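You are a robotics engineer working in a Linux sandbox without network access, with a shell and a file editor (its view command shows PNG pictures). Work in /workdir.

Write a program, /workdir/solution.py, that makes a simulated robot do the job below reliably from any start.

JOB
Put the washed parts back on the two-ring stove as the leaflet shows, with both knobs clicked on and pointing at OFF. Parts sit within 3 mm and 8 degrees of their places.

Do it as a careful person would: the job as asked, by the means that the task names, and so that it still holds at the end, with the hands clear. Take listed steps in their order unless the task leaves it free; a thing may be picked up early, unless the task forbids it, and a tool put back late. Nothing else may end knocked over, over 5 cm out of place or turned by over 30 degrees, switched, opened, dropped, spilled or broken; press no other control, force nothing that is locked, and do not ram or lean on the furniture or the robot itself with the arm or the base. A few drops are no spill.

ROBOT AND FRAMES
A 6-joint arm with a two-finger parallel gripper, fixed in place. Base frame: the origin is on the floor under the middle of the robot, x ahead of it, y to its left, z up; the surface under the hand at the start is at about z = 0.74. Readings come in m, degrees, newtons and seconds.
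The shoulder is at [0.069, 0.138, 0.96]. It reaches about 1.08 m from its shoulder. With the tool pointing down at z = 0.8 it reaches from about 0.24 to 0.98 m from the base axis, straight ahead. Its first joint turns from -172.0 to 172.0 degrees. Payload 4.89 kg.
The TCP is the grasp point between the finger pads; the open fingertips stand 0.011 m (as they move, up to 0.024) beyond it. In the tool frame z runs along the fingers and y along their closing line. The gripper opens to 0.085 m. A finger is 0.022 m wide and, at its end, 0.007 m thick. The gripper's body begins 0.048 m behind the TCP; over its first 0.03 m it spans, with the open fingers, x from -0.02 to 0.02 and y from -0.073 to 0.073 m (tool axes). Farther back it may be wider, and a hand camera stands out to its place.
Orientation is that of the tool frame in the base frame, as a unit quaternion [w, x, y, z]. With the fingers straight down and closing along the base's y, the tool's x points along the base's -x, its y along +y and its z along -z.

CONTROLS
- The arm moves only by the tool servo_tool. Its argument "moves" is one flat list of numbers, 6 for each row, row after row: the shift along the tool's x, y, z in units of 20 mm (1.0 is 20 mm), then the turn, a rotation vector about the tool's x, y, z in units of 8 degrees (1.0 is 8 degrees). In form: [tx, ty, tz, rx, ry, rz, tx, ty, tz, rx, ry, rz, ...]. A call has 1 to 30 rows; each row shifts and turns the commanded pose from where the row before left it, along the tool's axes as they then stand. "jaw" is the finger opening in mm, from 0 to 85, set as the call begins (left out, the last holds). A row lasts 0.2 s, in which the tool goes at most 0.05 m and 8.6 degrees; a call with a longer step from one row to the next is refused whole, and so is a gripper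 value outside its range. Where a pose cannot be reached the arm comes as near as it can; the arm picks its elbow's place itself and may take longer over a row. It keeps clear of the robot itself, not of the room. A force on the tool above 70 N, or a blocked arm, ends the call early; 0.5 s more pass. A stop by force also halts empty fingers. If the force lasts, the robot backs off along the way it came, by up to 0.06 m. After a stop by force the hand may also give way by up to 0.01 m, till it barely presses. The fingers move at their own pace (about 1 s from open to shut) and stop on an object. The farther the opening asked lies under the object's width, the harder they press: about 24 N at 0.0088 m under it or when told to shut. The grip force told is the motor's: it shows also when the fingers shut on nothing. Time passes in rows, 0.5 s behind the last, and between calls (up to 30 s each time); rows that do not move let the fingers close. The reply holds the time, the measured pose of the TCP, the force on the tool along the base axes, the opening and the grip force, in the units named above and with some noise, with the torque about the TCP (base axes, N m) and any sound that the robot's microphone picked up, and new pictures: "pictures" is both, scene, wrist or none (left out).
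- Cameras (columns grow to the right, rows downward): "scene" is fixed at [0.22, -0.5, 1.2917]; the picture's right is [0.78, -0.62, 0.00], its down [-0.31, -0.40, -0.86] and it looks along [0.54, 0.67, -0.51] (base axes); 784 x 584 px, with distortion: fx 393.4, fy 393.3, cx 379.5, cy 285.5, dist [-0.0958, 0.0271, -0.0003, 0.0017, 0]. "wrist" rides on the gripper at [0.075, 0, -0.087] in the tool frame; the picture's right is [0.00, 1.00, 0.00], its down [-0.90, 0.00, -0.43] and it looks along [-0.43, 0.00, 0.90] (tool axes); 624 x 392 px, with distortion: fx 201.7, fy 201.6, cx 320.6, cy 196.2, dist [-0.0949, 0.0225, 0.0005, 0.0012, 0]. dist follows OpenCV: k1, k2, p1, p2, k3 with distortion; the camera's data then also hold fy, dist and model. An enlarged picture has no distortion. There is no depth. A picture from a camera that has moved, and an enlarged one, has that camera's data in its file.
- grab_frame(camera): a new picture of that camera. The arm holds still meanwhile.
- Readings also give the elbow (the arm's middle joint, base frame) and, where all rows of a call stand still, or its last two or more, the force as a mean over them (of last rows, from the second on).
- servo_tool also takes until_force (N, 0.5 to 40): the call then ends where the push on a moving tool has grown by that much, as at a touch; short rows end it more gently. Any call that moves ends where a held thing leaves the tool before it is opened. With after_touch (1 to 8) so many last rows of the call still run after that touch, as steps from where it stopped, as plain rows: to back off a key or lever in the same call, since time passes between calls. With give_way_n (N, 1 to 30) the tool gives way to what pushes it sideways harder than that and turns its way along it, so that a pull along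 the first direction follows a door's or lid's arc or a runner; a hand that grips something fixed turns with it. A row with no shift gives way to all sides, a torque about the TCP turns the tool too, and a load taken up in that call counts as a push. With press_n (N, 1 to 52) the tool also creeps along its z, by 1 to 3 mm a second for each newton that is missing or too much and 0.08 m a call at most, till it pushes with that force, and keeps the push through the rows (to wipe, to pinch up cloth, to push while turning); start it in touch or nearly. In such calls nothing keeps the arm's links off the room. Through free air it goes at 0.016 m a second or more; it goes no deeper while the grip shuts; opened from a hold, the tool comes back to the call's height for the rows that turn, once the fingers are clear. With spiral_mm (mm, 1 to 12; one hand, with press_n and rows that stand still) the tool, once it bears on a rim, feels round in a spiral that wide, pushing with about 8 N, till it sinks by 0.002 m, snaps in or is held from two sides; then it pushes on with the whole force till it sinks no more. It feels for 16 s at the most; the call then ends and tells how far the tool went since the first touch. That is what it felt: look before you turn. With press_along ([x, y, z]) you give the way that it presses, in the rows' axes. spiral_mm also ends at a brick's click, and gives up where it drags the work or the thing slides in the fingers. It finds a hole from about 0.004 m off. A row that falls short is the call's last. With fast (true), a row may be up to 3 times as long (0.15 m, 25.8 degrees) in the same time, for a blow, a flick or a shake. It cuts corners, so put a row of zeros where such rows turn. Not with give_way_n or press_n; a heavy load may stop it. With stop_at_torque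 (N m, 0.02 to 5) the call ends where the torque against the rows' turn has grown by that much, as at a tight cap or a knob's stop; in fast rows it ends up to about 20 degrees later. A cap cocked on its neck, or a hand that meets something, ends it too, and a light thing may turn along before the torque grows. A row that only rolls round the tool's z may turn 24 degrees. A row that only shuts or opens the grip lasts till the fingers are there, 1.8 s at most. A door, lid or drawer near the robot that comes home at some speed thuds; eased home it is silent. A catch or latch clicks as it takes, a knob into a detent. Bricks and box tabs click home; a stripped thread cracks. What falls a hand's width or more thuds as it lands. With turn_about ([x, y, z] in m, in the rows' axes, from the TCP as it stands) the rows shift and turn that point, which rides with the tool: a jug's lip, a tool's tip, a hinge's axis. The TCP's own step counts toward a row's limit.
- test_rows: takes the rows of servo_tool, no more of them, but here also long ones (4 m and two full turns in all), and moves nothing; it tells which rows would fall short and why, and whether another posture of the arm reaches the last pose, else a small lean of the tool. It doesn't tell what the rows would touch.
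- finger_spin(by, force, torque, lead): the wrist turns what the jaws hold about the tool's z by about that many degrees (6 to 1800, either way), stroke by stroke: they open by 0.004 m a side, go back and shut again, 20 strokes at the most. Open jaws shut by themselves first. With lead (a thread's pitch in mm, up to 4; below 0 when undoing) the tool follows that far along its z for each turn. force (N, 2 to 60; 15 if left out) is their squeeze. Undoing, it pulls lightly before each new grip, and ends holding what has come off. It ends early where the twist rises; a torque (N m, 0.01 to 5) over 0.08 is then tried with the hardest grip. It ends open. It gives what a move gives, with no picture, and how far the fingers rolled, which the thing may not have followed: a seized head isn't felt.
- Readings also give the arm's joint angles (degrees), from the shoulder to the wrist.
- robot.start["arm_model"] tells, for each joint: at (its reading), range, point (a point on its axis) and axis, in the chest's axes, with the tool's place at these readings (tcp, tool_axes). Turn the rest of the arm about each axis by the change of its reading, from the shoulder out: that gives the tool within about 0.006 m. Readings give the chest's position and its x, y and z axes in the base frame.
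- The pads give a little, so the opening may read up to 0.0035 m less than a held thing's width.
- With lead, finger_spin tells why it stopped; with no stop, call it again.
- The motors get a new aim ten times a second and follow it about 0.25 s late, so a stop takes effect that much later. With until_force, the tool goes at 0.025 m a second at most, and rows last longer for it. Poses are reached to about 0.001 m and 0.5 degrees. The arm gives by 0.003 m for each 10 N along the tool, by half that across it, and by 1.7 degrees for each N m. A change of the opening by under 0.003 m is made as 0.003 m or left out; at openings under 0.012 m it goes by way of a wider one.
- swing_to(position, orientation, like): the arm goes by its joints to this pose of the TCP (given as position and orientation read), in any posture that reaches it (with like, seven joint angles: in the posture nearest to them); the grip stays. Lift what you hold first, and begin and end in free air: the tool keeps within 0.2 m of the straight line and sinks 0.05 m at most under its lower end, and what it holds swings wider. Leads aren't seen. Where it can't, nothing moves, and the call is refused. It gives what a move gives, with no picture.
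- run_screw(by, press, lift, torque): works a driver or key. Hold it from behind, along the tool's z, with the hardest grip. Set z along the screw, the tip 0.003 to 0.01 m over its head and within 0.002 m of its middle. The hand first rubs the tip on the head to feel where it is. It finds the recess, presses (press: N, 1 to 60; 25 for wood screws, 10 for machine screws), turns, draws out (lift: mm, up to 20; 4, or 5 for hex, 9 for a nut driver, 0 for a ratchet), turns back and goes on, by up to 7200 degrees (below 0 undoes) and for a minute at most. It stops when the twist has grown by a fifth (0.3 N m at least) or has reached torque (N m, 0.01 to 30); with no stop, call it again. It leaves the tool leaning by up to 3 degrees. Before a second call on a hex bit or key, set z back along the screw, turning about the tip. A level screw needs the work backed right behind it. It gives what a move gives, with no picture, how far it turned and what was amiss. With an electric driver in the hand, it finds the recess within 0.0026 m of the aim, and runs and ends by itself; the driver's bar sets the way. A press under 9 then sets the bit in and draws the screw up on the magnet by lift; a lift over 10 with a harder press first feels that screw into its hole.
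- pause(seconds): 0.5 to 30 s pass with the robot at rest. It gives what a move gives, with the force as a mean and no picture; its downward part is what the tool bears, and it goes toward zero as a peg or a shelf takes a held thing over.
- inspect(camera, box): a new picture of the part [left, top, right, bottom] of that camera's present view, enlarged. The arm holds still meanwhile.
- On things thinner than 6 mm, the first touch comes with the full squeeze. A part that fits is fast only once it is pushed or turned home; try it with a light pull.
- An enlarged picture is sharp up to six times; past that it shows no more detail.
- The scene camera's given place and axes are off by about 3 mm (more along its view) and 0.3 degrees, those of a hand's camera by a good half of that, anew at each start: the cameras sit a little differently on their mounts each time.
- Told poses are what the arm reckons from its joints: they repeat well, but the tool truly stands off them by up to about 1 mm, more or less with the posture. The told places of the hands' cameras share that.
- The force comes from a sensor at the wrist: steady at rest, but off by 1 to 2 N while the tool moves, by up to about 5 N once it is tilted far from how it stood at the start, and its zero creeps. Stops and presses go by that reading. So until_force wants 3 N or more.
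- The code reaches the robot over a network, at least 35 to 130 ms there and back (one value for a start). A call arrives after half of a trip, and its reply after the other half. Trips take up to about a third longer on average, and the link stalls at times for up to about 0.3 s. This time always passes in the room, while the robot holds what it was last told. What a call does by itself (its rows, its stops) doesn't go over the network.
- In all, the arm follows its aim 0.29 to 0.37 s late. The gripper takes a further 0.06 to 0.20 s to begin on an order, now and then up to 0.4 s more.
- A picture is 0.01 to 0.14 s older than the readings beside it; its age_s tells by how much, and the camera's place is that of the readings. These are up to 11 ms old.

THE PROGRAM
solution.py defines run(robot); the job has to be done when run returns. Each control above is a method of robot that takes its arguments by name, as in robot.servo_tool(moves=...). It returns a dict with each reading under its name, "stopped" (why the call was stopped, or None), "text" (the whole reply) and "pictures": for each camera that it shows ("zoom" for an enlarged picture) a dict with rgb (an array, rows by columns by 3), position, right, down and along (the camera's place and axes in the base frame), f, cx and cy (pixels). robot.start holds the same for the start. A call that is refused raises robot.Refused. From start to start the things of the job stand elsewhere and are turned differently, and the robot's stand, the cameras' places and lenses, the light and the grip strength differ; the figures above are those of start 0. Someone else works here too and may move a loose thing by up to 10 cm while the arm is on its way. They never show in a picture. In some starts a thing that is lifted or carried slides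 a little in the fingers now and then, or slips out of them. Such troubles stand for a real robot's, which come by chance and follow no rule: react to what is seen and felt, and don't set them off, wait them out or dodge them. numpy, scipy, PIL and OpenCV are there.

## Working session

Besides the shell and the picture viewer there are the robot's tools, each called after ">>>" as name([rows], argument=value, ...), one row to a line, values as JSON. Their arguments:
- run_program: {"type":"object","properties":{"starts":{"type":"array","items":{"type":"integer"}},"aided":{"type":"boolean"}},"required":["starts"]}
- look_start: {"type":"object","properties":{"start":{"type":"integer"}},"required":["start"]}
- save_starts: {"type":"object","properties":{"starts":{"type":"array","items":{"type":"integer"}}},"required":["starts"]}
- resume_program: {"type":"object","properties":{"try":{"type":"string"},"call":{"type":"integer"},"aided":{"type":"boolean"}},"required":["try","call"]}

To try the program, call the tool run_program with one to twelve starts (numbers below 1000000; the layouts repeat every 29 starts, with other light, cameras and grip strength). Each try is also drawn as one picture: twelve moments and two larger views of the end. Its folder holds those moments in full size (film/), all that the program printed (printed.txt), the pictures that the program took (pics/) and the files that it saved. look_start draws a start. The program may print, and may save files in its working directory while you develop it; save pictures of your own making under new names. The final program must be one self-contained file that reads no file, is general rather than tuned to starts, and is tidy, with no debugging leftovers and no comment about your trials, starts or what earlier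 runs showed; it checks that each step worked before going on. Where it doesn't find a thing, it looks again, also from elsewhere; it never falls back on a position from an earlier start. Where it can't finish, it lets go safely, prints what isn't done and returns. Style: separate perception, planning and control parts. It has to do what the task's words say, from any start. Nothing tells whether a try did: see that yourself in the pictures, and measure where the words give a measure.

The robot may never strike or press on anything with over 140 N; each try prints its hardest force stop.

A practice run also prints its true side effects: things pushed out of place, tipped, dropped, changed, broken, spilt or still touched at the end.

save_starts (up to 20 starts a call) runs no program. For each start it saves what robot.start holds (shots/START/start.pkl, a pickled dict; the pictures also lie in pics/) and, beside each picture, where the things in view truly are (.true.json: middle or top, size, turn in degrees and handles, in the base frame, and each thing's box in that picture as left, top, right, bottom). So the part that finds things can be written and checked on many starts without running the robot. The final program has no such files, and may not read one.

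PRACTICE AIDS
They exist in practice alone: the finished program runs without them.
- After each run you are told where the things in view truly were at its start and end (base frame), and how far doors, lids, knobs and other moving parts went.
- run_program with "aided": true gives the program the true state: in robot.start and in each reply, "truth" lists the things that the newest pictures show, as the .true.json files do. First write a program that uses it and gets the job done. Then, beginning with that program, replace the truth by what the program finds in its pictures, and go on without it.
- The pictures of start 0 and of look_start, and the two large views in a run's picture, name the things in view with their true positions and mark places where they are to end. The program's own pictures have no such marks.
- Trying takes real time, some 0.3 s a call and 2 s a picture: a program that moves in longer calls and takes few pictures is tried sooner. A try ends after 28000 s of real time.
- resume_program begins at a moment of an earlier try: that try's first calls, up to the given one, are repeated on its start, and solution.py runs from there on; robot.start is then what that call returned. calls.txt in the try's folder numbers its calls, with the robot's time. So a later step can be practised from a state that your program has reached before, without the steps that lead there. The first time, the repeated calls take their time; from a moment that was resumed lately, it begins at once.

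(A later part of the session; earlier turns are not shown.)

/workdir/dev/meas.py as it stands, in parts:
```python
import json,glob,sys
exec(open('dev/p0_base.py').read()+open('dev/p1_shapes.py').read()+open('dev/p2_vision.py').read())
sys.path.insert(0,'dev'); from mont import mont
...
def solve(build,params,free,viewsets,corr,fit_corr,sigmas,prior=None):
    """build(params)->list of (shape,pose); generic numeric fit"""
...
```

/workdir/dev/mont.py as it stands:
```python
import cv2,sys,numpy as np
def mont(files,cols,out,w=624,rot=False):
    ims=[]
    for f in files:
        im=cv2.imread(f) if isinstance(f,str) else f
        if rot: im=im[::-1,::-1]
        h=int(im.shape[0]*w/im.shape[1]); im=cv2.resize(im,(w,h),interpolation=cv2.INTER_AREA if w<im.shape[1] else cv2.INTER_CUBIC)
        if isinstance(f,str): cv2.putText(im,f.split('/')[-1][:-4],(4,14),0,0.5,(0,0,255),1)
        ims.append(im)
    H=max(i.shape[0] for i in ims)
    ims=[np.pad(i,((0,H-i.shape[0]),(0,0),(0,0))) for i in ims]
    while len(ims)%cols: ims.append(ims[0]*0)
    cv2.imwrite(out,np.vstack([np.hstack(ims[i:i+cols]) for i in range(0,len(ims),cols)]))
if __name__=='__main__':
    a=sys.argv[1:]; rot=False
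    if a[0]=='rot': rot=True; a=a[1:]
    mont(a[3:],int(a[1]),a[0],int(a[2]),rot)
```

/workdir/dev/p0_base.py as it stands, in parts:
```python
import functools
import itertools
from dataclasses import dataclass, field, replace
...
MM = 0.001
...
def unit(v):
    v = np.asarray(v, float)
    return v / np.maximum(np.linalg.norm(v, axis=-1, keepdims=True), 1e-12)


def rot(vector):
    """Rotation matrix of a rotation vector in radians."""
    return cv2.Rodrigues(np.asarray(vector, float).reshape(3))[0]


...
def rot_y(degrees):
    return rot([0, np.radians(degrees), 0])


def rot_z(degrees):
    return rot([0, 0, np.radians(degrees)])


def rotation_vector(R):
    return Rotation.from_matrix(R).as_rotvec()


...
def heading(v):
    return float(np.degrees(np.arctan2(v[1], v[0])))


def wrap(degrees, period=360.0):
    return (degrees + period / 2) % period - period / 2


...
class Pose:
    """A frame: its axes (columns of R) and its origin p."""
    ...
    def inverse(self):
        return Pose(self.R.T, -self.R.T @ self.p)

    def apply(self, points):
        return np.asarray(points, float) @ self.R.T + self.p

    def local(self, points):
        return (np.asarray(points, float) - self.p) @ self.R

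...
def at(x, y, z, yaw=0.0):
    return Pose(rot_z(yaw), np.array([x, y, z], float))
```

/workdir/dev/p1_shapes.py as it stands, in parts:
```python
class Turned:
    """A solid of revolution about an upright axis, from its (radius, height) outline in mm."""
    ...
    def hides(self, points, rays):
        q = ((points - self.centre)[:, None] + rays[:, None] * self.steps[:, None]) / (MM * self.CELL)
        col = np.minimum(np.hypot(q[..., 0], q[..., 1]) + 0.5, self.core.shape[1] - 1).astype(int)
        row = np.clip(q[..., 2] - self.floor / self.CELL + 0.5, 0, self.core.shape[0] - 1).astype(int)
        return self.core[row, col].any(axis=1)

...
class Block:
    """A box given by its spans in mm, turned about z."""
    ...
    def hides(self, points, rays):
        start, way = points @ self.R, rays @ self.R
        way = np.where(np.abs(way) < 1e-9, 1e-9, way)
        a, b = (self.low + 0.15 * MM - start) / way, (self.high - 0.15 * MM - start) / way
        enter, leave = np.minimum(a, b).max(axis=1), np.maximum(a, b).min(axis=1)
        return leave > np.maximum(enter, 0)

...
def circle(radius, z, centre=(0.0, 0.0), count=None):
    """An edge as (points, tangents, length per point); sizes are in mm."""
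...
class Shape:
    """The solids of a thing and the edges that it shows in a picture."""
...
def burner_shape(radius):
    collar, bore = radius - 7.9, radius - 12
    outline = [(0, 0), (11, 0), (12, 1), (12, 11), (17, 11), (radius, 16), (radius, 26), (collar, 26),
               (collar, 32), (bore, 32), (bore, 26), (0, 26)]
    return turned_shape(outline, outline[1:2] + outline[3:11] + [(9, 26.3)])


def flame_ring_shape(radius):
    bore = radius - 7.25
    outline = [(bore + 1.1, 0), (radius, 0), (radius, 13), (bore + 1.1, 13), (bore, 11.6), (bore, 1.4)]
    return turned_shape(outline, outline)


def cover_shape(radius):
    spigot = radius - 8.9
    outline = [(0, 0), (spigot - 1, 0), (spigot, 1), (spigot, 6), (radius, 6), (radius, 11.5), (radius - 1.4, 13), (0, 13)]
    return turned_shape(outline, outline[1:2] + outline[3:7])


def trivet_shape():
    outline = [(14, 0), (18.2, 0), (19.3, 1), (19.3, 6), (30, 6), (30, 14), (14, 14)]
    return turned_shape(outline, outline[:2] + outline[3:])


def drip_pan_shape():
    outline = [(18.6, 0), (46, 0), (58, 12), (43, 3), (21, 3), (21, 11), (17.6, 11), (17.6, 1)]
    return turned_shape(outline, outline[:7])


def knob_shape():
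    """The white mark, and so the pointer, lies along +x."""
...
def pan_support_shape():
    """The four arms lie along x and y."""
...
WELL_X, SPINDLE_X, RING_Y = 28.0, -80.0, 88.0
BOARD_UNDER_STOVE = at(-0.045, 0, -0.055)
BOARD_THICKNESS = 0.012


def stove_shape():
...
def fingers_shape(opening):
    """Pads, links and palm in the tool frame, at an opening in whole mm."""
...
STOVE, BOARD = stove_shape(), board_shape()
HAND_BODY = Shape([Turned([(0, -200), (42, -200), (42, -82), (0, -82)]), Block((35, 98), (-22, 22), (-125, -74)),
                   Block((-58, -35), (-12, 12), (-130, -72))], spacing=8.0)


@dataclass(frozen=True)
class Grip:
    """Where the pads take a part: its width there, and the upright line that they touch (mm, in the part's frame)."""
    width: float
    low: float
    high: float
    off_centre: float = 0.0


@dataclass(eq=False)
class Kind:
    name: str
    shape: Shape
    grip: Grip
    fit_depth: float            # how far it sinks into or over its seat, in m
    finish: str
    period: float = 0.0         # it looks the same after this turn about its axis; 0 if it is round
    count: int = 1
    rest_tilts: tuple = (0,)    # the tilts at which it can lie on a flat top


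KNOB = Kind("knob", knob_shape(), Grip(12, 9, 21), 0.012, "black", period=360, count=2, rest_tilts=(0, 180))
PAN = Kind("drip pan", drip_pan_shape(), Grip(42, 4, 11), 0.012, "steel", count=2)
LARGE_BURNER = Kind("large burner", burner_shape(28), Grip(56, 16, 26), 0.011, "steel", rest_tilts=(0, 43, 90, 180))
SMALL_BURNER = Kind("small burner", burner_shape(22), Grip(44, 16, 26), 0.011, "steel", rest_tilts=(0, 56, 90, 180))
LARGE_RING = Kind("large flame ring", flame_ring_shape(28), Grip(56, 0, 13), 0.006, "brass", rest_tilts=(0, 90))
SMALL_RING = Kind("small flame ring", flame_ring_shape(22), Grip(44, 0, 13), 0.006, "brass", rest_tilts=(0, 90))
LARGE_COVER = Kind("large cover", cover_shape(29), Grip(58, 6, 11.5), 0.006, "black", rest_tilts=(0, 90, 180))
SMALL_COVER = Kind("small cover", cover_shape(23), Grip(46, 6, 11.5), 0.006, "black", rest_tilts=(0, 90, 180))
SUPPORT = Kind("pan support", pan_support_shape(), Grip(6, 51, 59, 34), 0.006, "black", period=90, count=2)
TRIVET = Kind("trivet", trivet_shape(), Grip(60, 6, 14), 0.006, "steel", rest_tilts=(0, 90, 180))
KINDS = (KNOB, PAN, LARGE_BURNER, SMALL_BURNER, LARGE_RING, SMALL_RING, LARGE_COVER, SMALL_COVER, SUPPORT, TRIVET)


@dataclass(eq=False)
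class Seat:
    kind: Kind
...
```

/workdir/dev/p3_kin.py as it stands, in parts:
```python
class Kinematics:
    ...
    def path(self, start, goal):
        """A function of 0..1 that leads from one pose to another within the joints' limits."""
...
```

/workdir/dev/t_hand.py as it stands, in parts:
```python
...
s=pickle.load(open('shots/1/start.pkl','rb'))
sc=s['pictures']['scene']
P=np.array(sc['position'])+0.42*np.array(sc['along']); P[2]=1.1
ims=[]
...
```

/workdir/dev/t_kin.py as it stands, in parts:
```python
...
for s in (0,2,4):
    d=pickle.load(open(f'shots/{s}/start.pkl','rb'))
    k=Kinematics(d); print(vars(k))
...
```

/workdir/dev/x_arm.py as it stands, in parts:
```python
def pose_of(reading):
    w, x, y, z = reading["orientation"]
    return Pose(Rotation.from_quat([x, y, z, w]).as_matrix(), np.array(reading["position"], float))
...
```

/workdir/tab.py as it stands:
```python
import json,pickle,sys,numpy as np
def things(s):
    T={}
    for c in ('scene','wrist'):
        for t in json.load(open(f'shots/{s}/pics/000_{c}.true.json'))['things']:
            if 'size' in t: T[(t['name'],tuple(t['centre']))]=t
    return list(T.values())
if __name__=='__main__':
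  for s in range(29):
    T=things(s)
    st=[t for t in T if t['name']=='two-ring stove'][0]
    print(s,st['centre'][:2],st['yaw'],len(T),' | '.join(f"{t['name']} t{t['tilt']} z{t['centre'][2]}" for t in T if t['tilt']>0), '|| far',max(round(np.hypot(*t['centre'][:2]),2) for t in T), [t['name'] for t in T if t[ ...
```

View /tmp/a.png

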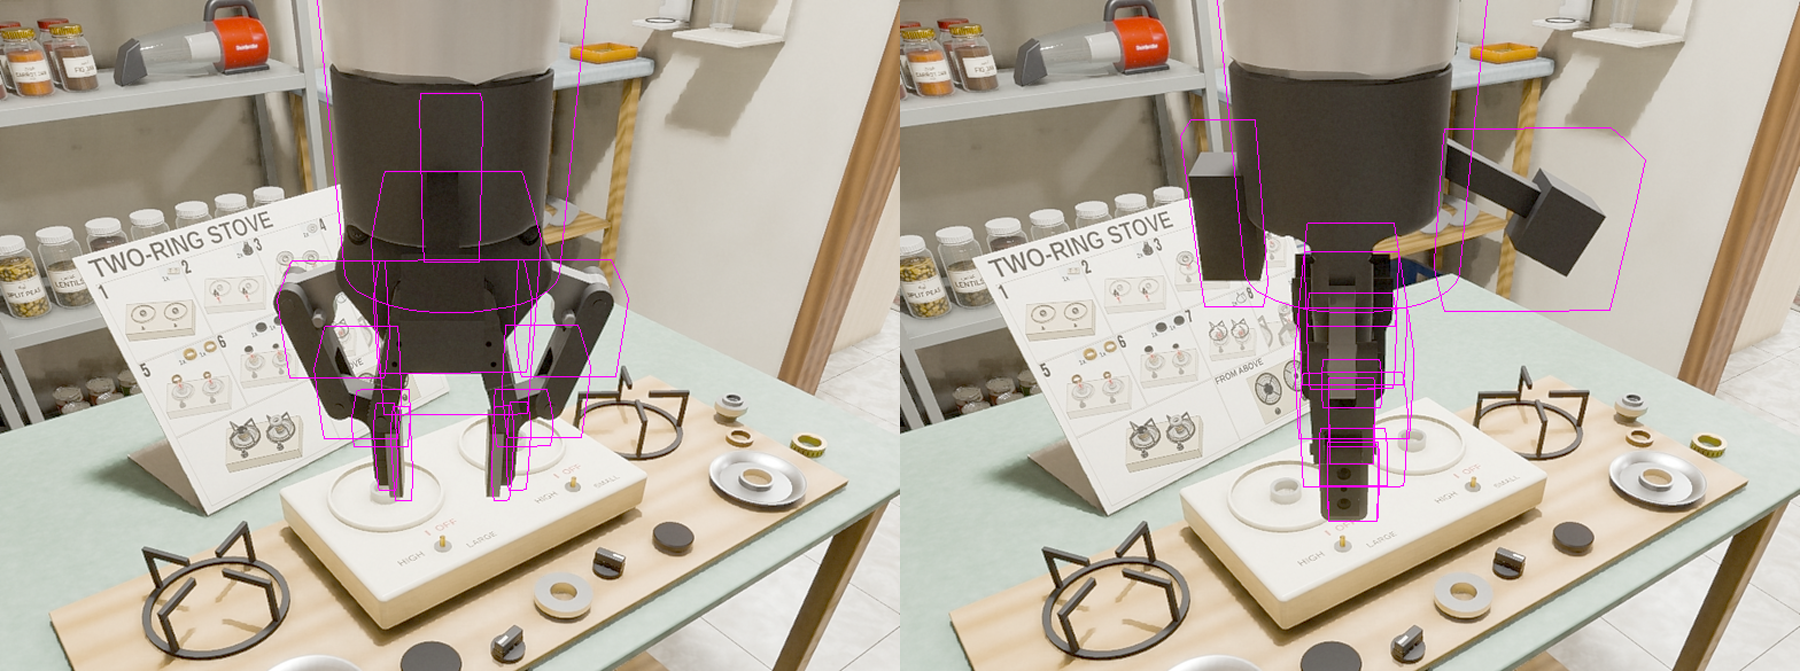

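```bash
cd /workdir && python3 - <<'E'
import re
s=open('dev/p1_shapes.py').read()
s=s.replace('''HAND_BODY = Shape([Turned([(0, -200), (42, -200), (42, -82), (0, -82)]), Block((35, 98), (-22, 22), (-125, -74)),
                   Block((-58, -35), (-12, 12), (-130, -72))], spacing=8.0)''','''HAND_BODY = Shape([Turned([(0, -200), (42, -200), (42, -90), (0, -90)]), Block((35, 94), (-20, 20), (-130, -78)),
                   Block((-58, -35), (-12, 12), (-130, -76))], spacing=8.0)''')
a=s.index('@dataclass(frozen=True)\nclass Grip'); b=s.index('@dataclass(eq=False)\nclass Seat')
s=s[:a]+'''@dataclass(frozen=True)
class Grip:
    """Where the pads can take a part: its width there and the heights between which they touch it, in mm."""
    width: float
    low: float
    high: float
    off_centre: float = 0.0     # along the part's x
    round: bool = True          # if not, the fingers have to close along the part's y


@dataclass(eq=False)
class Kind:
    name: str
    shape: Shape
    grips: tuple
    fit_depth: float            # how far it sinks into or over its seat, in m
    finish: str
    usual_tilts: tuple = (0,)   # how it tends to lie on a table, or across the edge of the board
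    period: float = 0.0         # it looks the same after this turn about its axis; 0 if it is round
    count: int = 1


KNOB = Kind("knob", knob_shape(), (Grip(12, 9, 21, round=False), Grip(34, 0, 7)), 0.012, "black", period=360, count=2)
PAN = Kind("drip pan", drip_pan_shape(), (Grip(42, 3, 11),), 0.012, "steel", count=2)
LARGE_BURNER = Kind("large burner", burner_shape(28), (Grip(56, 16, 26),), 0.011, "steel", (0, 20, 43, 180))
SMALL_BURNER = Kind("small burner", burner_shape(22), (Grip(44, 16, 26),), 0.011, "steel", (0, 25, 56, 180))
LARGE_RING = Kind("large flame ring", flame_ring_shape(28), (Grip(56, 0, 13),), 0.006, "brass", (0, 16, 32))
SMALL_RING = Kind("small flame ring", flame_ring_shape(22), (Grip(44, 0, 13),), 0.006, "brass", (0, 18, 36))
LARGE_COVER = Kind("large cover", cover_shape(29), (Grip(58, 6, 11.5),), 0.006, "black", (0, 18))
SMALL_COVER = Kind("small cover", cover_shape(23), (Grip(46, 6, 11.5),), 0.006, "black", (0, 22))
SUPPORT = Kind("pan support", pan_support_shape(), (Grip(6, 51, 59, 34, False),), 0.006, "black", period=90, count=2)
TRIVET = Kind("trivet", trivet_shape(), (Grip(60, 6, 14),), 0.006, "steel", (0, 18))
KINDS = (KNOB, PAN, LARGE_BURNER, SMALL_BURNER, LARGE_RING, SMALL_RING, LARGE_COVER, SMALL_COVER, SUPPORT, TRIVET)


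'''+s[b:]
s=s.replace("BOARD_THICKNESS = 0.012\n","BOARD_THICKNESS = 0.012\nTABLE_HEIGHT = 0.74\n")
open('dev/p1_shapes.py','w').write(s)
s=open('dev/p0_base.py').read()
s=s.replace("import functools\n","import copy\nimport functools\n")
open('dev/p0_base.py','w').write(s)
E
cat > dev/p2_vision.py <<'E'


class View:
    """One picture with its camera, and the sharp edges found in it."""

    def __init__(self, picture, correction=None):
        self.rgb = np.asarray(picture["rgb"])
        self.size = np.array(self.rgb.shape[1::-1])
        self.told = camera_of(picture)
        self.camera = self.told if correction is None else self.told @ correction
        self.focal = np.array([picture["f"], picture.get("fy", picture["f"])], float)
        self.centre = np.array([picture["cx"], picture["cy"]], float)
        self.distortion = np.array(picture["dist"] if picture.get("dist") is not None else np.zeros(5), float)
        self.in_the_way = []

    @functools.cached_property
    def edges(self):
        """Per pixel: the strength w (0 to 1) of a thin edge, and w times cos and sin of its doubled direction."""
        image = np.sqrt(self.rgb.astype(np.float32) + 50)

        def tensor(sigma):
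            smooth = cv2.GaussianBlur(image, (0, 0), sigma)
            gx, gy = cv2.Sobel(smooth, cv2.CV_32F, 1, 0) / 8, cv2.Sobel(smooth, cv2.CV_32F, 0, 1) / 8
            return (gx * gx).sum(axis=2), (gx * gy).sum(axis=2), (gy * gy).sum(axis=2)

        xx, xy, yy = tensor(0.9)
        wide = tensor(2.5)
        slope = np.sqrt(xx + yy)
        sharp = np.maximum(slope - 0.9 * np.sqrt(wide[0] + wide[2]), 0)
        angle = 0.5 * np.arctan2(2 * xy, xx - yy)
        v, u = np.indices(slope.shape, np.float32)
        du, dv = np.cos(angle), np.sin(angle)
        ridge = slope >= np.maximum(cv2.remap(slope, u + du, v + dv, cv2.INTER_LINEAR),
                                    cv2.remap(slope, u - du, v - dv, cv2.INTER_LINEAR))
        grain = cv2.medianBlur(np.clip(sharp * 2000, 0, 255).astype(np.uint8), 21) / np.float32(2000)
        limit = np.clip(6 * grain, 0.045, 0.15)
        w = ridge * sharp ** 3 / (sharp ** 3 + limit ** 3)
        return np.dstack([w, w * np.cos(2 * angle), w * np.sin(2 * angle)]).astype(np.float32)

    def project(self, points):
        q = self.camera.local(points)
        uv = q[..., :2] / np.maximum(q[..., 2:], 1e-3)
        if self.distortion.any():
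            k1, k2, p1, p2 = self.distortion[:4]
            u, v = uv[..., 0], uv[..., 1]
            r2 = u * u + v * v
            uv = uv * (1 + k1 * r2 + k2 * r2 * r2)[..., None] + np.stack(
                [2 * p1 * u * v + p2 * (r2 + 2 * u * u), p1 * (r2 + 2 * v * v) + 2 * p2 * u * v], axis=-1)
        return uv * self.focal + self.centre

    def on_level(self, pixels, z):
        """Where the rays of these pixels meet the level z."""
        uv = ((np.asarray(pixels, float) - self.centre) / self.focal).reshape(-1, 1, 2)
        uv = cv2.undistortPoints(uv, np.eye(3), self.distortion)[:, 0]
        rays = np.column_stack([uv, np.ones(len(uv))]) @ self.camera.R.T
        return self.camera.p + rays * ((z - self.camera.p[2]) / np.minimum(rays[:, 2:], -0.1))

    def frames(self, points, margin=2):
        uv = self.project(np.atleast_2d(points))
        return ((uv >= margin) & (uv < self.size - margin)).all(axis=1)

    def shows(self, points):
        """Which points lie in the picture with nothing known in front of them."""
        seen = self.frames(points)
        for shape, pose in self.in_the_way:
            seen[seen] = ~shape.hides(pose.local(points[seen]), pose.local(self.camera.p))
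        return seen

    def pixel_size(self, point):
        return float(max(self.camera.local(point)[2], 0.03) / self.focal[0])

    def colours(self, points):
        uv = np.clip(np.round(self.project(points)).astype(int), 0, self.size - 1)
        return self.rgb[uv[:, 1], uv[:, 0]].astype(float)

    def across(self, points, tangents):
        """Each edge point's pixel, the edge's normal there, the way in space that this stands for, and px per m."""
        uv = self.project(points)
        run = unit(self.project(points + tangents * MM) - uv)
        normal = np.column_stack([-run[:, 1], run[:, 0]])
        way = unit(np.cross(points - self.camera.p, tangents))
        scale = ((self.project(points + way * MM) - uv) * normal).sum(axis=1) / MM
        return uv, normal, way * np.sign(scale)[:, None], np.maximum(np.abs(scale), 1e-6)

    def profiles(self, uv, normal, offsets):
        """The strength of parallel edges at these offsets across each edge point."""
        spots = (uv[:, None] + normal[:, None] * offsets[:, None]).astype(np.float32)
        w, c, s = np.moveaxis(cv2.remap(self.edges, spots[..., 0], spots[..., 1], cv2.INTER_LINEAR), -1, 0)
        doubled = 2 * np.arctan2(normal[:, 1], normal[:, 0])[:, None]
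        agreement = np.maximum(c * np.cos(doubled) + s * np.sin(doubled), 0) / (w + 1e-6)
        return w * agreement ** 6

    def behind(self, things):
        """This view, with these (shape, pose) things known to stand in it."""
        view = copy.copy(self)
        view.edges, view.in_the_way = self.edges, self.in_the_way + list(things)
        return view

    def unexplained(self, things):
        """This view without the edges that these (shape, pose) things account for."""
        rest = np.ones(self.rgb.shape[:2], np.uint8)
        for shape, pose in things:
            seen = SeenEdges(shape, pose, self)
            half = seen.tangents * shape.lengths[seen.index, None] / 2
            strokes = np.stack([self.project(seen.points - half), self.project(seen.points + half)], axis=1)
            thickness = int(max(3, 2.5 * MM / self.pixel_size(pose.p)))
            cv2.polylines(rest, list(np.round(strokes).astype(np.int32)), False, 0, thickness)
        view = copy.copy(self)
        view.edges = self.edges * rest[..., None]
        return view


def camera_of(picture):
    axes = np.column_stack([picture["right"], picture["down"], picture["along"]])
    return Pose(Rotation.from_matrix(axes).as_matrix(), np.array(picture["position"], float))


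class SeenEdges:
    """The edge points of a posed shape that a view should show."""

    def __init__(self, shape, pose, view):
        self.shape, self.view = shape, view
        index = np.flatnonzero(~shape.hides(shape.points, pose.local(view.camera.p)))
        self.index = index[view.shows(pose.apply(shape.points[index]))]
        self.share = len(self.index) / max(len(index), 1)
        self.move_to(pose)
        self.lengths = self._lengths_in_picture()

    def move_to(self, pose):
        self.points = pose.apply(self.shape.points[self.index])
        self.tangents = self.shape.tangents[self.index] @ pose.R.T

    def _lengths_in_picture(self):
        """The length that each point stands for; edges that fall together in the picture share theirs."""
        if not len(self.index):
            return np.zeros(0)
        uv, normal, _, scale = self.view.across(self.points, self.tangents)
        lengths = self.shape.lengths[self.index] * np.linalg.norm(
            np.cross(unit(self.points - self.view.camera.p), self.tangents), axis=1)
        apart = np.abs((uv * normal).sum(axis=1)[:, None] - normal @ uv.T)
        run = normal[:, ::-1] * [1, -1]
        along = np.abs((uv * run).sum(axis=1)[:, None] - run @ uv.T)
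        span = self.shape.lengths[self.index] * scale
        overlap = np.clip(1 - along / span, 0, 1) * (apart < np.maximum(0.8 * MM * scale, 2.0))
        return lengths / (overlap * (np.abs(normal @ normal.T) > 0.9)).sum(axis=1).clip(1)

    def pull(self, tolerance):
        """Which way and how far the picture's edges pull each point, and with what weight."""
        uv, normal, way, scale = self.view.across(self.points, self.tangents)
        sigma = np.maximum(tolerance * scale, 1.0)[:, None]
        reach = int(np.ceil(2.5 * np.median(sigma)))
        offsets = np.arange(-reach, reach + 1.0)
        weights = self.view.profiles(uv, normal, offsets) * np.exp(-0.5 * (offsets / sigma) ** 2)
        total = weights.sum(axis=1)
        trust = total / (total + 0.3) * self.lengths / (6 * MM) * (scale / sigma[:, 0]) ** 2
        return way, (weights @ offsets) / (total + 1e-9) / scale, trust

    def found(self):
        """How much of the edges' length the picture confirms, in m."""
        if not len(self.index):
            return 0.0
        uv, normal, _, scale = self.view.across(self.points, self.tangents)
        reach = max(1.2, 0.55 * MM * np.median(scale))
        support = self.view.profiles(uv, normal, np.linspace(-reach, reach, 2 * int(reach) + 5)).max(axis=1)
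        return float(self.lengths @ np.minimum(support / 0.6, 1))


def leeway(shift, turn, axes=np.eye(3)):
    """The stiffness of a belief that a pose is right within these shifts (mm) and turns (degrees) along the axes."""
    spread = np.r_[np.broadcast_to(shift, 3) * MM, np.radians(np.broadcast_to(turn, 3))]
    both = np.kron(np.eye(2), axes)
    return both @ np.diag(spread ** -2) @ both.T


def align(shape, pose, views, tolerances, stiffness, anchor=None):
    """Moves a pose till the shape's edges lie on those of the views; the stiffness holds it to the anchor."""
    anchor = anchor or pose
    for tolerance in tolerances:
        seen = [edges for edges in (SeenEdges(shape, pose, view) for view in views) if len(edges.index)]
        for _ in range(3):
            middle = pose.apply(shape.middle)
            gone = np.r_[middle - anchor.apply(shape.middle), rotation_vector(pose.R @ anchor.R.T)]
            H, g = stiffness.copy(), -stiffness @ gone
            for edges in seen:
                edges.move_to(pose)
                way, offset, trust = edges.pull(tolerance * MM)
                J = np.column_stack([way, np.cross(edges.points - middle, way)])
                H += J.T @ (J * trust[:, None])
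                g += J.T @ (trust * offset)
            step = 1.3 * np.linalg.solve(H, g)
            R = rot(step[3:]) @ pose.R
            pose = Pose(R, middle + step[:3] - R @ shape.middle)
    return pose


def align_with_camera(stove, views):
    """Fits the stove's pose and the error of the camera's mount together, from views that differ widely."""
    correction, start = at(0, 0, 0), stove
    stiffness = np.zeros((12, 12))
    stiffness[:6, :6], stiffness[6:, 6:] = leeway(20, (0.3, 0.3, 10)), leeway((2, 2, 3), 0.25)
    for tolerance in (4, 3, 2, 1.5, 1, 0.7, 0.5):
        seen = [SeenEdges(STOVE, stove, view) for view in views]
        for _ in range(4):
            gone = np.r_[stove.p - start.p, rotation_vector(stove.R @ start.R.T),
                         correction.p, rotation_vector(correction.R)]
            H, g = stiffness.copy(), -stiffness @ gone
            for edges in filter(lambda edges: len(edges.index), seen):
                edges.move_to(stove)
                way, offset, trust = edges.pull(tolerance * MM)
                camera = edges.view.camera
                J = np.column_stack([way, np.cross(edges.points - stove.p, way), -way @ camera.R,
                                     -np.cross(edges.points - camera.p, way) @ camera.R])
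                H += J.T @ (J * trust[:, None])
                g += J.T @ (trust * offset)
            step = np.linalg.solve(H, g)
            stove = Pose(rot(step[3:6]) @ stove.R, stove.p + step[:3])
            correction = correction @ Pose(rot(step[9:]), step[6:9])
            for view in views:
                view.camera = view.told @ correction
    return stove, correction


def round_places(view, z, radii, blur, most):
    """Places on the level z around which the view's edges curve at these radii (mm), the best first."""
    cell, sectors = 2 * MM, 12
    rows, columns = np.nonzero(view.edges[..., 0] > 0.3)
    if len(rows) < 20:
        return []
    w, c, s = view.edges[rows, columns].T
    angle, pixels = 0.5 * np.arctan2(s, c), np.column_stack([columns, rows])
    points = view.on_level(pixels, z)[:, :2]
    run = view.on_level(pixels + np.column_stack([-np.sin(angle), np.cos(angle)]), z)[:, :2] - points
    normal, w = unit(run)[:, ::-1] * [1, -1], w * np.minimum(np.linalg.norm(run, axis=1), 4 * MM)
    corner = np.maximum(points.min(axis=0), view.camera.p[:2] - 0.7)
    extent = ((np.minimum(points.max(axis=0), view.camera.p[:2] + 0.7) - corner) / cell).astype(int).clip(1) + 1
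    votes = np.zeros((sectors, *extent), np.float32)
    for side, radius in itertools.product((1, -1), radii):
        i = np.round((points + side * radius * MM * normal - corner) / cell).astype(int)
        sector = (np.arctan2(*(side * normal).T) / (2 * np.pi) * sectors % sectors).astype(int) % sectors
        inside = ((i >= 0) & (i < extent)).all(axis=1)
        np.add.at(votes, (sector[inside], *i[inside].T), w[inside] / radius)
    score = sum(np.sqrt(np.maximum(cv2.GaussianBlur(layer, (0, 0), blur * MM / cell), 0)) for layer in votes)
    peaks = np.argwhere((score == ndimage.maximum_filter(score, 11)) & (score > 0.45 * score.max()))
    peaks = sorted(peaks, key=lambda i: -score[tuple(i)])[:most]
    return [np.r_[corner + i * cell, z] for i in peaks]


def find_stove(view):
    """The stove's pose from the rims of its two wells, or None."""
    top = TABLE_HEIGHT + BOARD_THICKNESS - BOARD_UNDER_STOVE.p[2]
    best, best_share = None, 0.4
    for left, right in itertools.permutations(round_places(view, top + 3 * MM, (59, 61, 63, 65), 3, 10), 2):
        yaw = heading(left - right) - 90
        if abs(np.linalg.norm(left - right) - 2 * RING_Y * MM) < 0.02 and abs(wrap(yaw - heading(left + right))) < 90:
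            guess = at(*(left + right)[:2] / 2, top, yaw) @ at(-WELL_X * MM, 0, 0)
            pose = align(STOVE, guess, [view], (6, 4, 2.5, 1.5), leeway(15, (0.5, 0.5, 6)))
            seen = SeenEdges(STOVE, pose, view)
            share = seen.found() / max(seen.lengths.sum(), 1.0)
            if share > best_share:
                best, best_share = pose, share
    return best
E
cat > dev/off.py <<'E'
import json,glob,sys,time,pickle,os
os.environ.setdefault('OMP_NUM_THREADS','1'); os.environ.setdefault('OPENBLAS_NUM_THREADS','1')
sys.path.insert(0,'dev'); sys.path.insert(0,'.')
exec(''.join(open(f).read() for f in sorted(glob.glob('dev/p[0-9]_*.py'))))
from mont import mont
from tab import things as true_things
def load(f):
    d=json.load(open(f[:-4]+'.json')); d['rgb']=cv2.imread(f)[:,:,::-1].copy(); return d
def draw(view,items,labels=None,im=None):
    im=np.ascontiguousarray(view.rgb[:,:,::-1]).copy() if im is None else im
    for n,(shape,pose) in enumerate(items):
        e=SeenEdges(shape,pose,view)
        for u in view.project(e.points):
            cv2.circle(im,(int(round(u[0]*16)),int(round(u[1]*16))),12,(255,0,255),-1,cv2.LINE_AA,4)
        if labels and len(e.index): cv2.putText(im,labels[n],tuple(int(x) for x in view.project(pose.p)),0,0.5,(0,0,255),1)
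    return im
def start_of(s): return pickle.load(open(f'shots/{s}/start.pkl','rb'))
def pose_of(reading):
    w, x, y, z = reading["orientation"]
    return Pose(Rotation.from_quat([x, y, z, w]).as_matrix(), np.array(reading["position"], float))
_s=start_of(0); MOUNT=pose_of(_s).inverse()@camera_of(_s['pictures']['wrist'])
def wrist_view(f,corr=None,opening=85):
    v=View(load(f),corr)
    tool=View(load(f)).told@MOUNT.inverse()
    v.in_the_way=[(fingers_shape(opening),tool)]
    return v
NAMES={'drip pan':PAN,'large burner':LARGE_BURNER,'small burner':SMALL_BURNER,'large flame ring':LARGE_RING,'small flame ring':SMALL_RING,'large burner cover':LARGE_COVER,'small burner cover':SMALL_COVER,'pan support':SUPPORT,'coffee pot trivet':TRIVET,'gas knob':KNOB}
E
cat > dev/t_stove.py <<'E'
exec(open('dev/off.py').read())
for s in (0,1,5,6,11,17):
    F=sorted(glob.glob(f'runs/011_start{s}/pics/*.png'))
    t=time.time(); S=find_stove(wrist_view(F[2])); t1=time.time()
    T=[t for t in true_things(s) if t['name']=='two-ring stove'][0]
    V=[wrist_view(f) for f in F[3:6]]
    S2,c=align_with_camera(S,V)
    q=[round(e.found()/e.lengths.sum(),2) for e in (SeenEdges(STOVE,S2,v) for v in V)]
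    B0=S2@BOARD_UNDER_STOVE
    W=[wrist_view(f,c) for f in F[6:11]]
    B=align(BOARD,B0,W,(4,2,1),leeway((10,10,1),(0.1,0.1,2)))
    print(s,T['centre'][:2],T['yaw']+90,np.round(S.p,4),np.round(S2.p,4),np.round(np.degrees(rotation_vector(S2.R)),2),np.round(c.p*1000,1),np.round(np.degrees(rotation_vector(c.R)),2),q,np.round(B0.local(B.p)*1000,1),round(t1-t,1),round(time.time()-t1,1))
    pickle.dump(((S2.R,S2.p),(c.R,c.p)),open(f'/tmp/cal{s}.pkl','wb'))
    if s==5: mont([draw(v,[(STOVE,S2),(BOARD,B)]) for v in W[:2]+W[3:]],2,'/tmp/a.png',800)
E
python3 dev/t_stove.py
```

```text
0 [0.828, 0.144] 3.0 [0.8269 0.1436 0.8043] [0.8274 0.1448 0.8047] [0.06 0.19 3.16] [ 0.3 -0.   1.8] [ 0.14  0.02 -0.05] [np.float64(0.84), np.float64(0.85), np.float64(0.84)] [-2.1  0.3  0.7] 0.4 0.9
1 [0.775, 0.08] 0.0 [0.7722 0.0781 0.8072] [0.7749 0.0804 0.8064] [ 0.03 -0.2  -0.02] [ 1.8 -0.7  1.2] [-0.1  -0.02 -0.03] [np.float64(0.85), np.float64(0.87), np.float64(0.9)] [0.  0.1 0.1] 0.4 0.9
5 [0.775, 0.23] 0.0 [0.7721 0.2284 0.8028] [0.7747 0.2295 0.8057] [-0.05 -0.13 -0.  ] [-0.2  2.3 -1.6] [ 0.07  0.07 -0.02] [np.float64(0.87), np.float64(0.85), np.float64(0.89)] [ 0. -0. -1.] 0.2 0.9
6 [0.725, 0.28] 0.0 [0.7235 0.2803 0.8056] [0.725  0.2802 0.8064] [ 0.05 -0.01 -0.05] [-0.   0.7  0.9] [ 0.04 -0.05 -0.05] [np.float64(0.86), np.float64(0.85), np.float64(0.89)] [ 0.4  0.4 -1.1] 0.3 0.9
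11 [0.775, 0.28] 0.0 [0.7781 0.2781 0.7972] [0.775  0.2804 0.8063] [ 0.13 -0.14 -0.36] [ 0.8 -0.  -6. ] [-0.15  0.14  0.26] [np.float64(0.85), np.float64(0.85), np.float64(0.9)] [-1.2  0.1  0.2] 0.2 0.9
17 [0.775, 0.23] 0.0 [0.7722 0.2296 0.8055] [0.7756 0.2299 0.8065] [ 0.   -0.15  0.02] [-0.8  0.5  0.3] [-0.1   0.02  0.01] [np.float64(0.87), np.float64(0.86), np.float64(0.89)] [-1.9  0.1  1.2] 0.3 0.9
```

```bash
cd /workdir && sed -i 's/leeway(20, (0.3, 0.3, 10)), leeway((2, 2, 3), 0.25)/leeway(20, (0.03, 0.03, 10)), leeway((2, 2, 3), 0.25)/' dev/p2_vision.py && git mv 2>/dev/null; mv dev/p3_kin.py dev/p4_kin.py && cat > dev/p3_scene.py <<'E'


class Relief:
    """The height of everything known, on a grid of 1 mm around the stove."""
    LOW, HIGH = np.array([-0.45, -0.75]), np.array([0.5, 0.75])

    def __init__(self, frame, floor):
        self.frame, self.floor = frame, floor
        self.heights = np.full(np.round((self.HIGH - self.LOW) / MM).astype(int), floor, np.float32)

    def _cells(self, points):
        cells = np.round((self.frame.local(points)[..., :2] - self.LOW) / MM).astype(int)
        return tuple(np.moveaxis(np.clip(cells, 0, np.array(self.heights.shape) - 1), -1, 0))

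    def with_things(self, things):
        marks = np.full_like(self.heights, self.floor)
        for shape, pose in things:
            points = pose.apply(shape.skin)
            np.maximum.at(marks, self._cells(points), points[:, 2])
        marks = cv2.morphologyEx(marks, cv2.MORPH_CLOSE, np.ones((5, 5), np.uint8))
        return self._with_heights(np.maximum(self.heights, marks))

    def grown(self, margin):
        """The relief with everything wider by this margin."""
        size = 2 * int(round(margin / MM)) + 1
        return self._with_heights(cv2.dilate(self.heights, cv2.getStructuringElement(cv2.MORPH_ELLIPSE, (size, size))))

    def _with_heights(self, heights):
        relief = copy.copy(self)
        relief.heights = heights
        return relief

    def under(self, points):
        return self.heights[self._cells(points)]

    def clearance(self, points):
        """How far these points can sink before one of them touches."""
        return float((points[:, 2] - self.under(points)).min())


@dataclass(eq=False)
class Part:
    kind: Kind
    pose: Pose
    views: list                 # the latest pictures that show it in this pose
    seat: Seat = None

    @property
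    def thing(self):
        return self.kind.shape, self.pose

    @property
    def middle(self):
        return self.pose.apply(self.kind.shape.middle)


@dataclass
class Evidence:
    """How well some views bear out that a part of a kind lies in a pose."""
    found: float                # the length of its edges that is there, per view
    expected: float
    finish: float               # the share of its skin that has the right colour

    @classmethod
    def gather(cls, kind, pose, views):
        seen = [SeenEdges(kind.shape, pose, view) for view in views]
        finish = [finish_share(kind, pose, view) for view in views]
        return cls(np.mean([e.found() for e in seen]), np.mean([e.lengths.sum() for e in seen]), np.mean(finish))

    @property
    def share(self):
        return self.found / max(self.expected, 0.03)

    @property
    def merit(self):
        return (self.found - 0.6 * (self.expected - self.found)) * self.finish

    @property
    def convincing(self):
        return self.share > 0.55 and self.finish > 0.5


def finish_share(kind, pose, view):
    skin = kind.shape.skin[::len(kind.shape.skin) // 300 + 1]
    skin = pose.apply(skin[~kind.shape.hides(skin, pose.local(view.camera.p))])
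    colours = view.colours(skin[view.shows(skin)])
    if len(colours) < 10:
        return 0.0
    red, green, blue = colours.T
    if kind.finish == "brass":
        return float(np.mean((red - blue > 0.5 * red) & (red > green)))
    grey = np.ptp(colours, axis=1) < 0.25 * colours.max(axis=1) + 8
    return float(np.mean(grey & (colours.max(axis=1) < 150) if kind.finish == "black" else grey))


@functools.lru_cache(maxsize=None)
def attitudes(kind, thorough):
    """Rotations in which to look for a part, so close together that its rim moves by under 1 cm between them."""
    step = np.degrees(9 * MM / kind.shape.radius)
    tilts = kind.usual_tilts
    if thorough:
        tilts = [*np.arange(0, 36, step), 180] if kind.shape.radius > 0.05 else np.linspace(0, 180, int(180 / step) + 1)
    spins = np.linspace(0, kind.period, int(kind.period / step) + 1, endpoint=False)
    return [rot_z(azimuth) @ rot_y(tilt) @ rot_z(spin - azimuth) for tilt in tilts for spin in spins for azimuth in
            np.linspace(0, 360, int(360 * np.sin(np.radians(tilt)) / step) + 1, endpoint=False)]


class Finder:
    """Tries parts in many attitudes at the round places of one view."""
    BINS = 8

    def __init__(self, view, ground):
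        self.view, self.ground = view, ground
        self.pixel = view.pixel_size(view.on_level(view.size / 2, ground.floor)[0])
        w, c, s = np.moveaxis(view.edges, -1, 0)
        width = max(1.3 * MM / self.pixel, 1.0)
        layers = []
        for doubled in np.arange(self.BINS) * 2 * np.pi / self.BINS:
            layer = w * (np.maximum(c * np.cos(doubled) + s * np.sin(doubled), 0) / (w + 1e-6)) ** 4
            layers.append(np.minimum(cv2.GaussianBlur(layer, (0, 0), width) * width * 3, 1))
        self.layers = np.array(layers)

    def resting(self, shape, R, pixel):
        """The pose in which the shape rests on the ground with its middle at this pixel."""
        skin, z = (shape.skin[::7] - shape.middle) @ R.T, self.ground.floor + 0.02
        for _ in range(2):
            middle = self.view.on_level(pixel, z)[0]
            z -= self.ground.clearance(skin + middle)
        return Pose(R, self.view.on_level(pixel, z)[0] - R @ shape.middle)

    def best_shift(self, shape, R, pixel):
        """How well the shape fits in this attitude near the pixel, and at which pixel best."""
        pose = self.resting(shape, R, pixel)
        index = np.arange(0, len(shape.points), 3)
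        index = index[~shape.hides(shape.points[index], pose.local(self.view.camera.p))]
        uv, normal, _, _ = self.view.across(pose.apply(shape.points[index]), shape.tangents[index] @ R.T)
        bins = np.round(np.arctan2(normal[:, 1], normal[:, 0]) / np.pi * self.BINS).astype(int) % self.BINS
        steps = np.arange(-7, 8) * 1.5 * MM / self.pixel
        u, v = (np.clip(np.round(uv[:, i, None] + steps).astype(int), 0, self.view.size[i] - 1) for i in (0, 1))
        support = self.layers[bins[:, None, None], v[:, None, :], u[:, :, None]]
        scores = np.tensordot(shape.lengths[index], support - 0.3, 1)
        i, j = np.unravel_index(scores.argmax(), scores.shape)
        return scores[i, j], pixel + [steps[i], steps[j]]

    def guesses(self, place, kind, thorough):
        """The likeliest poses for a part of this kind at a round place."""
        pixel = self.view.project(place)
        tried = [(*self.best_shift(kind.shape, R, pixel), R) for R in attitudes(kind, thorough)]
        tried.sort(key=lambda trial: -trial[0])
        return [self.resting(kind.shape, R, pixel) for score, pixel, R in tried[:3] if score > 0]


def fit_part(kind, pose, views, tolerances=(2.5, 1.5, 1.0, 0.6)):
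    """Aligns a part that lies about here. One view says little about height, so that is held."""
    height = 1.0 if len(views) == 1 else 5.0
    return align(kind.shape, pose, views, tolerances, leeway((8, 8, height), (6, 6, 15)))


class Scene:
    """What is known of the stove, its board and the parts."""

    def __init__(self, stove):
        self.stove, self.board, self.parts = stove, stove @ BOARD_UNDER_STOVE, []
        self.fixed = Relief(stove, self.board.p[2] - BOARD_THICKNESS).with_things(self.furniture)

    @property
    def furniture(self):
        return [(STOVE, self.stove), (BOARD, self.board)]

    @property
    def loose(self):
        return [part for part in self.parts if not part.seat]

    @property
    def seated(self):
        return [part for part in self.parts if part.seat]

    @property
    def missing(self):
        return [kind for kind in KINDS if sum(part.kind is kind for part in self.parts) < kind.count]

    def relief(self, without=()):
        return self.fixed.with_things(part.thing for part in self.parts if part not in without)

    def discover(self, views, thorough=False):
        """Adds the missing parts that these views show."""
        known = self.furniture + [part.thing for part in self.parts]
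        views = [view.behind([(STOVE, self.stove)]).unexplained(known) for view in views]
        ground = self.relief()
        candidates = []
        for wide in (False, True):
            kinds = [kind for kind in self.missing if (kind is SUPPORT) == wide]
            for place, finder in self._round_places(views, ground, wide) if kinds else ():
                for kind in kinds:
                    for pose in finder.guesses(place, kind, thorough):
                        candidates.append(self._weigh(kind, pose, views))
        self.debug = candidates
        for evidence, part in sorted(candidates, key=lambda candidate: -candidate[0].merit):
            if evidence.convincing and part.kind in self.missing and not self._crowded(part):
                self.parts.append(part)

    def _round_places(self, views, ground, wide):
        """Each round place once, with the finder of the view that has it nearest to its middle."""
        radii, blur, most = ((66, 69, 72, 75), 5, 3) if wide else (range(12, 32, 2), 3, 12)
        places = []
        for view in views:
            finder = Finder(view, ground)
            for place in round_places(view, ground.floor + 0.02, radii, blur, most):
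                places.append((np.abs(view.project(place) / view.size - 0.5).max(), place, finder))
        kept = []
        for _, place, finder in sorted(places, key=lambda entry: entry[0]):
            if all(np.linalg.norm(place - other) > 0.012 for other, _ in kept):
                kept.append((place, finder))
        return kept

    @staticmethod
    def _weigh(kind, pose, views):
        outline = pose.apply(kind.shape.points[::5])
        shares = [view.shows(outline).mean() for view in views]
        views = [view for view, share in zip(views, shares) if share >= min(0.9, max(shares))]
        pose = fit_part(kind, pose, views)
        return Evidence.gather(kind, pose, views), Part(kind, pose, views)

    def _crowded(self, part):
        """Whether this part would take up room that a known one has."""
        for other in self.parts:
            radii = part.kind.shape.radius, other.kind.shape.radius
            if not other.seat and np.linalg.norm(part.middle - other.middle) < 0.7 * sum(radii):
                return True
        return False
E
cat > dev/t_survey.py <<'E'
exec(open('dev/off.py').read())
for s in map(int,sys.argv[1:]):
    F=sorted(glob.glob(f'runs/011_start{s}/pics/*.png'))
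    S,c=(Pose(*x) for x in pickle.load(open(f'/tmp/cal{s}.pkl','rb')))
    W=[wrist_view(f,c) for f in F[6:11]]
    t=time.time(); sc=Scene(S); sc.discover(W)
    print('start',s,'time',round(time.time()-t,1),len(sc.debug),'missing',[k.name for k in sc.missing])
    for T in true_things(s):
        if T['name'] not in NAMES: continue
        K=NAMES[T['name']]; C=np.array(T['centre'])
        near=sorted([c for c in sc.debug if np.linalg.norm(c[1].middle-C)<0.025],key=lambda c:-c[0].merit)
        own=[c for c in near if c[1].kind is K][:1]; oth=[c for c in near if c[1].kind is not K][:1]
        f=lambda c:f"{c[1].kind.name} m{c[0].merit*1000:.0f} s{c[0].share:.2f} f{c[0].finish:.2f} t{c[1].pose.tilt:.0f}"
        print(f"  t{T['tilt']:<3}",*[f(c)+f" d{np.round((c[1].middle-C)*1000).astype(int)} n{len(c[1].views)}"+('' if c[1] in sc.parts else ' NOT TAKEN') for c in own] or ['NONE '+K.name],'|',*map(f,oth))
    far=[c for c in sc.debug if all(np.linalg.norm(c[1].middle-T['centre'])>0.025 for T in true_things(s) if T['name'] in NAMES)]
    print('   false:',[f(c) for c in sorted(far,key=lambda c:-c[0].merit)[:3]])
    mont([draw(v,[p.thing for p in sc.parts],[p.kind.name for p in sc.parts]) for v in W],2,f'/tmp/s{s}.png',800)
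E
python3 dev/t_stove.py | cut -c1-130; python3 dev/t_survey.py 5 & python3 dev/t_survey.py 17 > /tmp/o2; wait; cat /tmp/o2
```

```text
0 [0.828, 0.144] 3.0 [0.8269 0.1436 0.8043] [0.8273 0.1447 0.805 ] [ 0.18 -0.07  3.1 ] [ 0.  -0.1  1.4] [0.08 0.04 0.07] [np.float
1 [0.775, 0.08] 0.0 [0.7722 0.0781 0.8072] [0.7749 0.0805 0.8065] [-0.17 -0.33  0.06] [ 2.4 -0.8  1. ] [-0.13 -0.08 -0.21] [np.flo
5 [0.775, 0.23] 0.0 [0.7721 0.2284 0.8028] [0.7745 0.2294 0.8062] [ 0.17 -0.6  -0.08] [-0.8  1.8 -2.4] [-0.06  0.14  0.18] [np.flo
6 [0.725, 0.28] 0.0 [0.7235 0.2803 0.8056] [0.7249 0.2798 0.8066] [ 0.72 -0.25 -0.27] [-2.   0.4  0.5] [-0.03  0.18  0.54] [np.flo
11 [0.775, 0.28] 0.0 [0.7781 0.2781 0.7972] [0.775  0.2802 0.8064] [ 0.51 -0.25 -0.52] [-0.3 -0.1 -6.2] [-0.17  0.26  0.62] [np.fl
17 [0.775, 0.23] 0.0 [0.7722 0.2296 0.8055] [0.7754 0.2297 0.807 ] [ 0.31 -0.55 -0.09] [-1.8  0.2 -0.4] [-0.2   0.13  0.29] [np.fl
start 5 time 12.5 344 missing []
  t0   drip pan m653 s0.87 f1.00 t1 d[ 0 -1 -1] n1 | small burner m33 s0.44 f1.00 t171
  t43  large burner m137 s0.61 f1.00 t44 d[-1  0  0] n2 | large cover m52 s0.51 f1.00 t30
  t0   large flame ring m272 s0.90 f0.84 t1 d[ 0  0 -1] n1 | small flame ring m31 s0.51 f0.50 t37
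  t0   large cover m143 s0.84 f0.74 t2 d[ 0 -1  0] n2 | trivet m66 s0.54 f0.77 t5
  t0   pan support m795 s0.81 f0.74 t0 d[ 0 -1  0] n1 |
  t0   drip pan m624 s0.87 f0.97 t1 d[ 0  0 -2] n1 | small burner m35 s0.46 f0.83 t174
  t0   small burner m175 s0.80 f0.80 t1 d[0 0 0] n2 | small cover m27 s0.85 f0.18 t1
  t21  small flame ring m125 s0.81 f0.64 t21 d[ 0 -1 -2] n1 | small burner m28 s0.59 f0.29 t26
  t0   small cover m86 s0.71 f0.76 t4 d[ 0 -1  0] n2 | small burner m14 s0.41 f0.81 t178
  t0   pan support m838 s0.82 f0.78 t0 d[ 0 -1  0] n1 |
  t0   trivet m223 s0.84 f0.93 t1 d[ 1 -1 -3] n1 | large burner m74 s0.47 f0.98 t37
  t0   knob m101 s0.78 f0.64 t2 d[ 1  0 -2] n1 | small cover m2 s0.39 f0.40 t24
  t0   knob m112 s0.80 f0.75 t2 d[ 0 -1 -2] n1 | small burner m1 s0.38 f0.82 t57
   false: ['small cover m1 s0.39 f0.14 t23', 'small flame ring m-0 s0.36 f0.13 t43', 'small cover m-1 s0.36 f0.26 t24']
start 17 time 9.7 276 missing ['knob']
  t0   drip pan m637 s0.89 f0.96 t0 d[0 1 1] n1 | small burner m27 s0.45 f0.75 t173
  t0   large burner m359 s0.81 f0.99 t1 d[1 1 0] n1 | trivet m142 s0.65 f0.99 t3
  t0   large flame ring m259 s0.90 f0.80 t0 d[0 1 1] n1 | small flame ring m50 s0.56 f0.64 t25
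  t0   large cover m142 s0.89 f0.66 t3 d[1 0 0] n2 | trivet m66 s0.56 f0.72 t7
  t0   pan support m673 s0.83 f0.60 t0 d[0 0 1] n1 |
  t0   drip pan m568 s0.82 f0.96 t1 d[ 1  0 -2] n1 | small burner m36 s0.47 f0.79 t172
  t180 small burner m264 s0.90 f1.00 t180 d[0 0 0] n2 | small cover m76 s0.83 f0.66 t24
  t27  small flame ring m136 s0.76 f0.84 t26 d[ 1 -1 -4] n1 | small burner m12 s0.50 f0.21 t28
  t0   small cover m83 s0.79 f0.60 t3 d[0 0 1] n2 | small burner m19 s0.44 f0.65 t177
  t0   pan support m593 s0.88 f0.51 t0 d[1 0 0] n1 |
  t0   trivet m225 s0.90 f1.00 t20 d[2 0 1] n1 | large burner m15 s0.40 f0.98 t27
  t0   knob m70 s0.76 f0.46 t1 d[ 2  0 -1] n1 NOT TAKEN | small flame ring m3 s0.41 f0.25 t43
  t0   knob m71 s0.78 f0.49 t3 d[ 1 -1 -1] n1 NOT TAKEN | small burner m13 s0.43 f0.59 t57
   false: ['small cover m-1 s0.37 f0.21 t20', 'small flame ring m-1 s0.32 f0.18 t39', 'small cover m-2 s0.30 f0.10 t22']
```

```bash
cd /workdir && python3 - <<'E'
s=open('dev/p2_vision.py').read()
s=s.replace("""    correction, start = at(0, 0, 0), stove
""","""    stove = start = at(*stove.p, heading(stove.R[:, 0]))
    correction = at(0, 0, 0)
""")
open('dev/p2_vision.py','w').write(s)
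E
cat > dev/t_col.py <<'E'
exec(open('dev/off.py').read())
tiles=[]
for s in (0,1,5,6,11,17):
    F=sorted(glob.glob(f'runs/011_start{s}/pics/*.png'))
    S,c=(Pose(*x) for x in pickle.load(open(f'/tmp/cal{s}.pkl','rb')))
    W=[wrist_view(f,c) for f in F[6:11]]
    T=sorted([T for T in true_things(s) if T['name'] in NAMES],key=lambda T:T['name'])
    for t in T:
        C=np.array(t['centre']); v=min(W,key=lambda v:np.abs(v.project(C)/v.size-0.5).max())
        u=v.project(C); h=max(0.04,NAMES[t['name']].shape.radius*1.2)/v.pixel_size(C)
        tiles.append(cv2.resize(cv2.getRectSubPix(np.ascontiguousarray(v.rgb[:,:,::-1]),(int(2*h),int(2*h)),tuple(u)),(140,140)))
mont(tiles,13,'/tmp/a.png',140)
E
python3 dev/t_stove.py | cut -c1-130; python3 dev/t_col.py
```

```text
0 [0.828, 0.144] 3.0 [0.8269 0.1436 0.8043] [0.8273 0.1448 0.8049] [0.01 0.03 3.16] [ 0.5 -0.1  1.6] [ 0.09 -0.02 -0.09] [np.float
1 [0.775, 0.08] 0.0 [0.7722 0.0781 0.8072] [0.775  0.0804 0.8062] [ 0.01 -0.02 -0.01] [ 1.8 -0.6  1.5] [-0.06 -0.02 -0.05] [np.flo
5 [0.775, 0.23] 0.0 [0.7721 0.2284 0.8028] [0.7747 0.2295 0.8056] [-0.01 -0.01 -0.02] [-0.4  2.4 -1.4] [0.11 0.09 0.01] [np.float6
6 [0.725, 0.28] 0.0 [0.7235 0.2803 0.8056] [0.725  0.2803 0.8064] [-0.    0.   -0.03] [0.1 0.7 0.9] [ 0.04 -0.07 -0.09] [np.float6
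11 [0.775, 0.28] 0.0 [0.7781 0.2781 0.7972] [0.7751 0.2805 0.8062] [ 0.01 -0.02 -0.32] [ 1.1  0.1 -5.8] [-0.11  0.11  0.15] [np.fl
17 [0.775, 0.23] 0.0 [0.7722 0.2296 0.8055] [0.7756 0.2299 0.8064] [-0.   -0.01  0.02] [-0.8  0.6  0.5] [-0.07  0.02  0.  ] [np.fl
```

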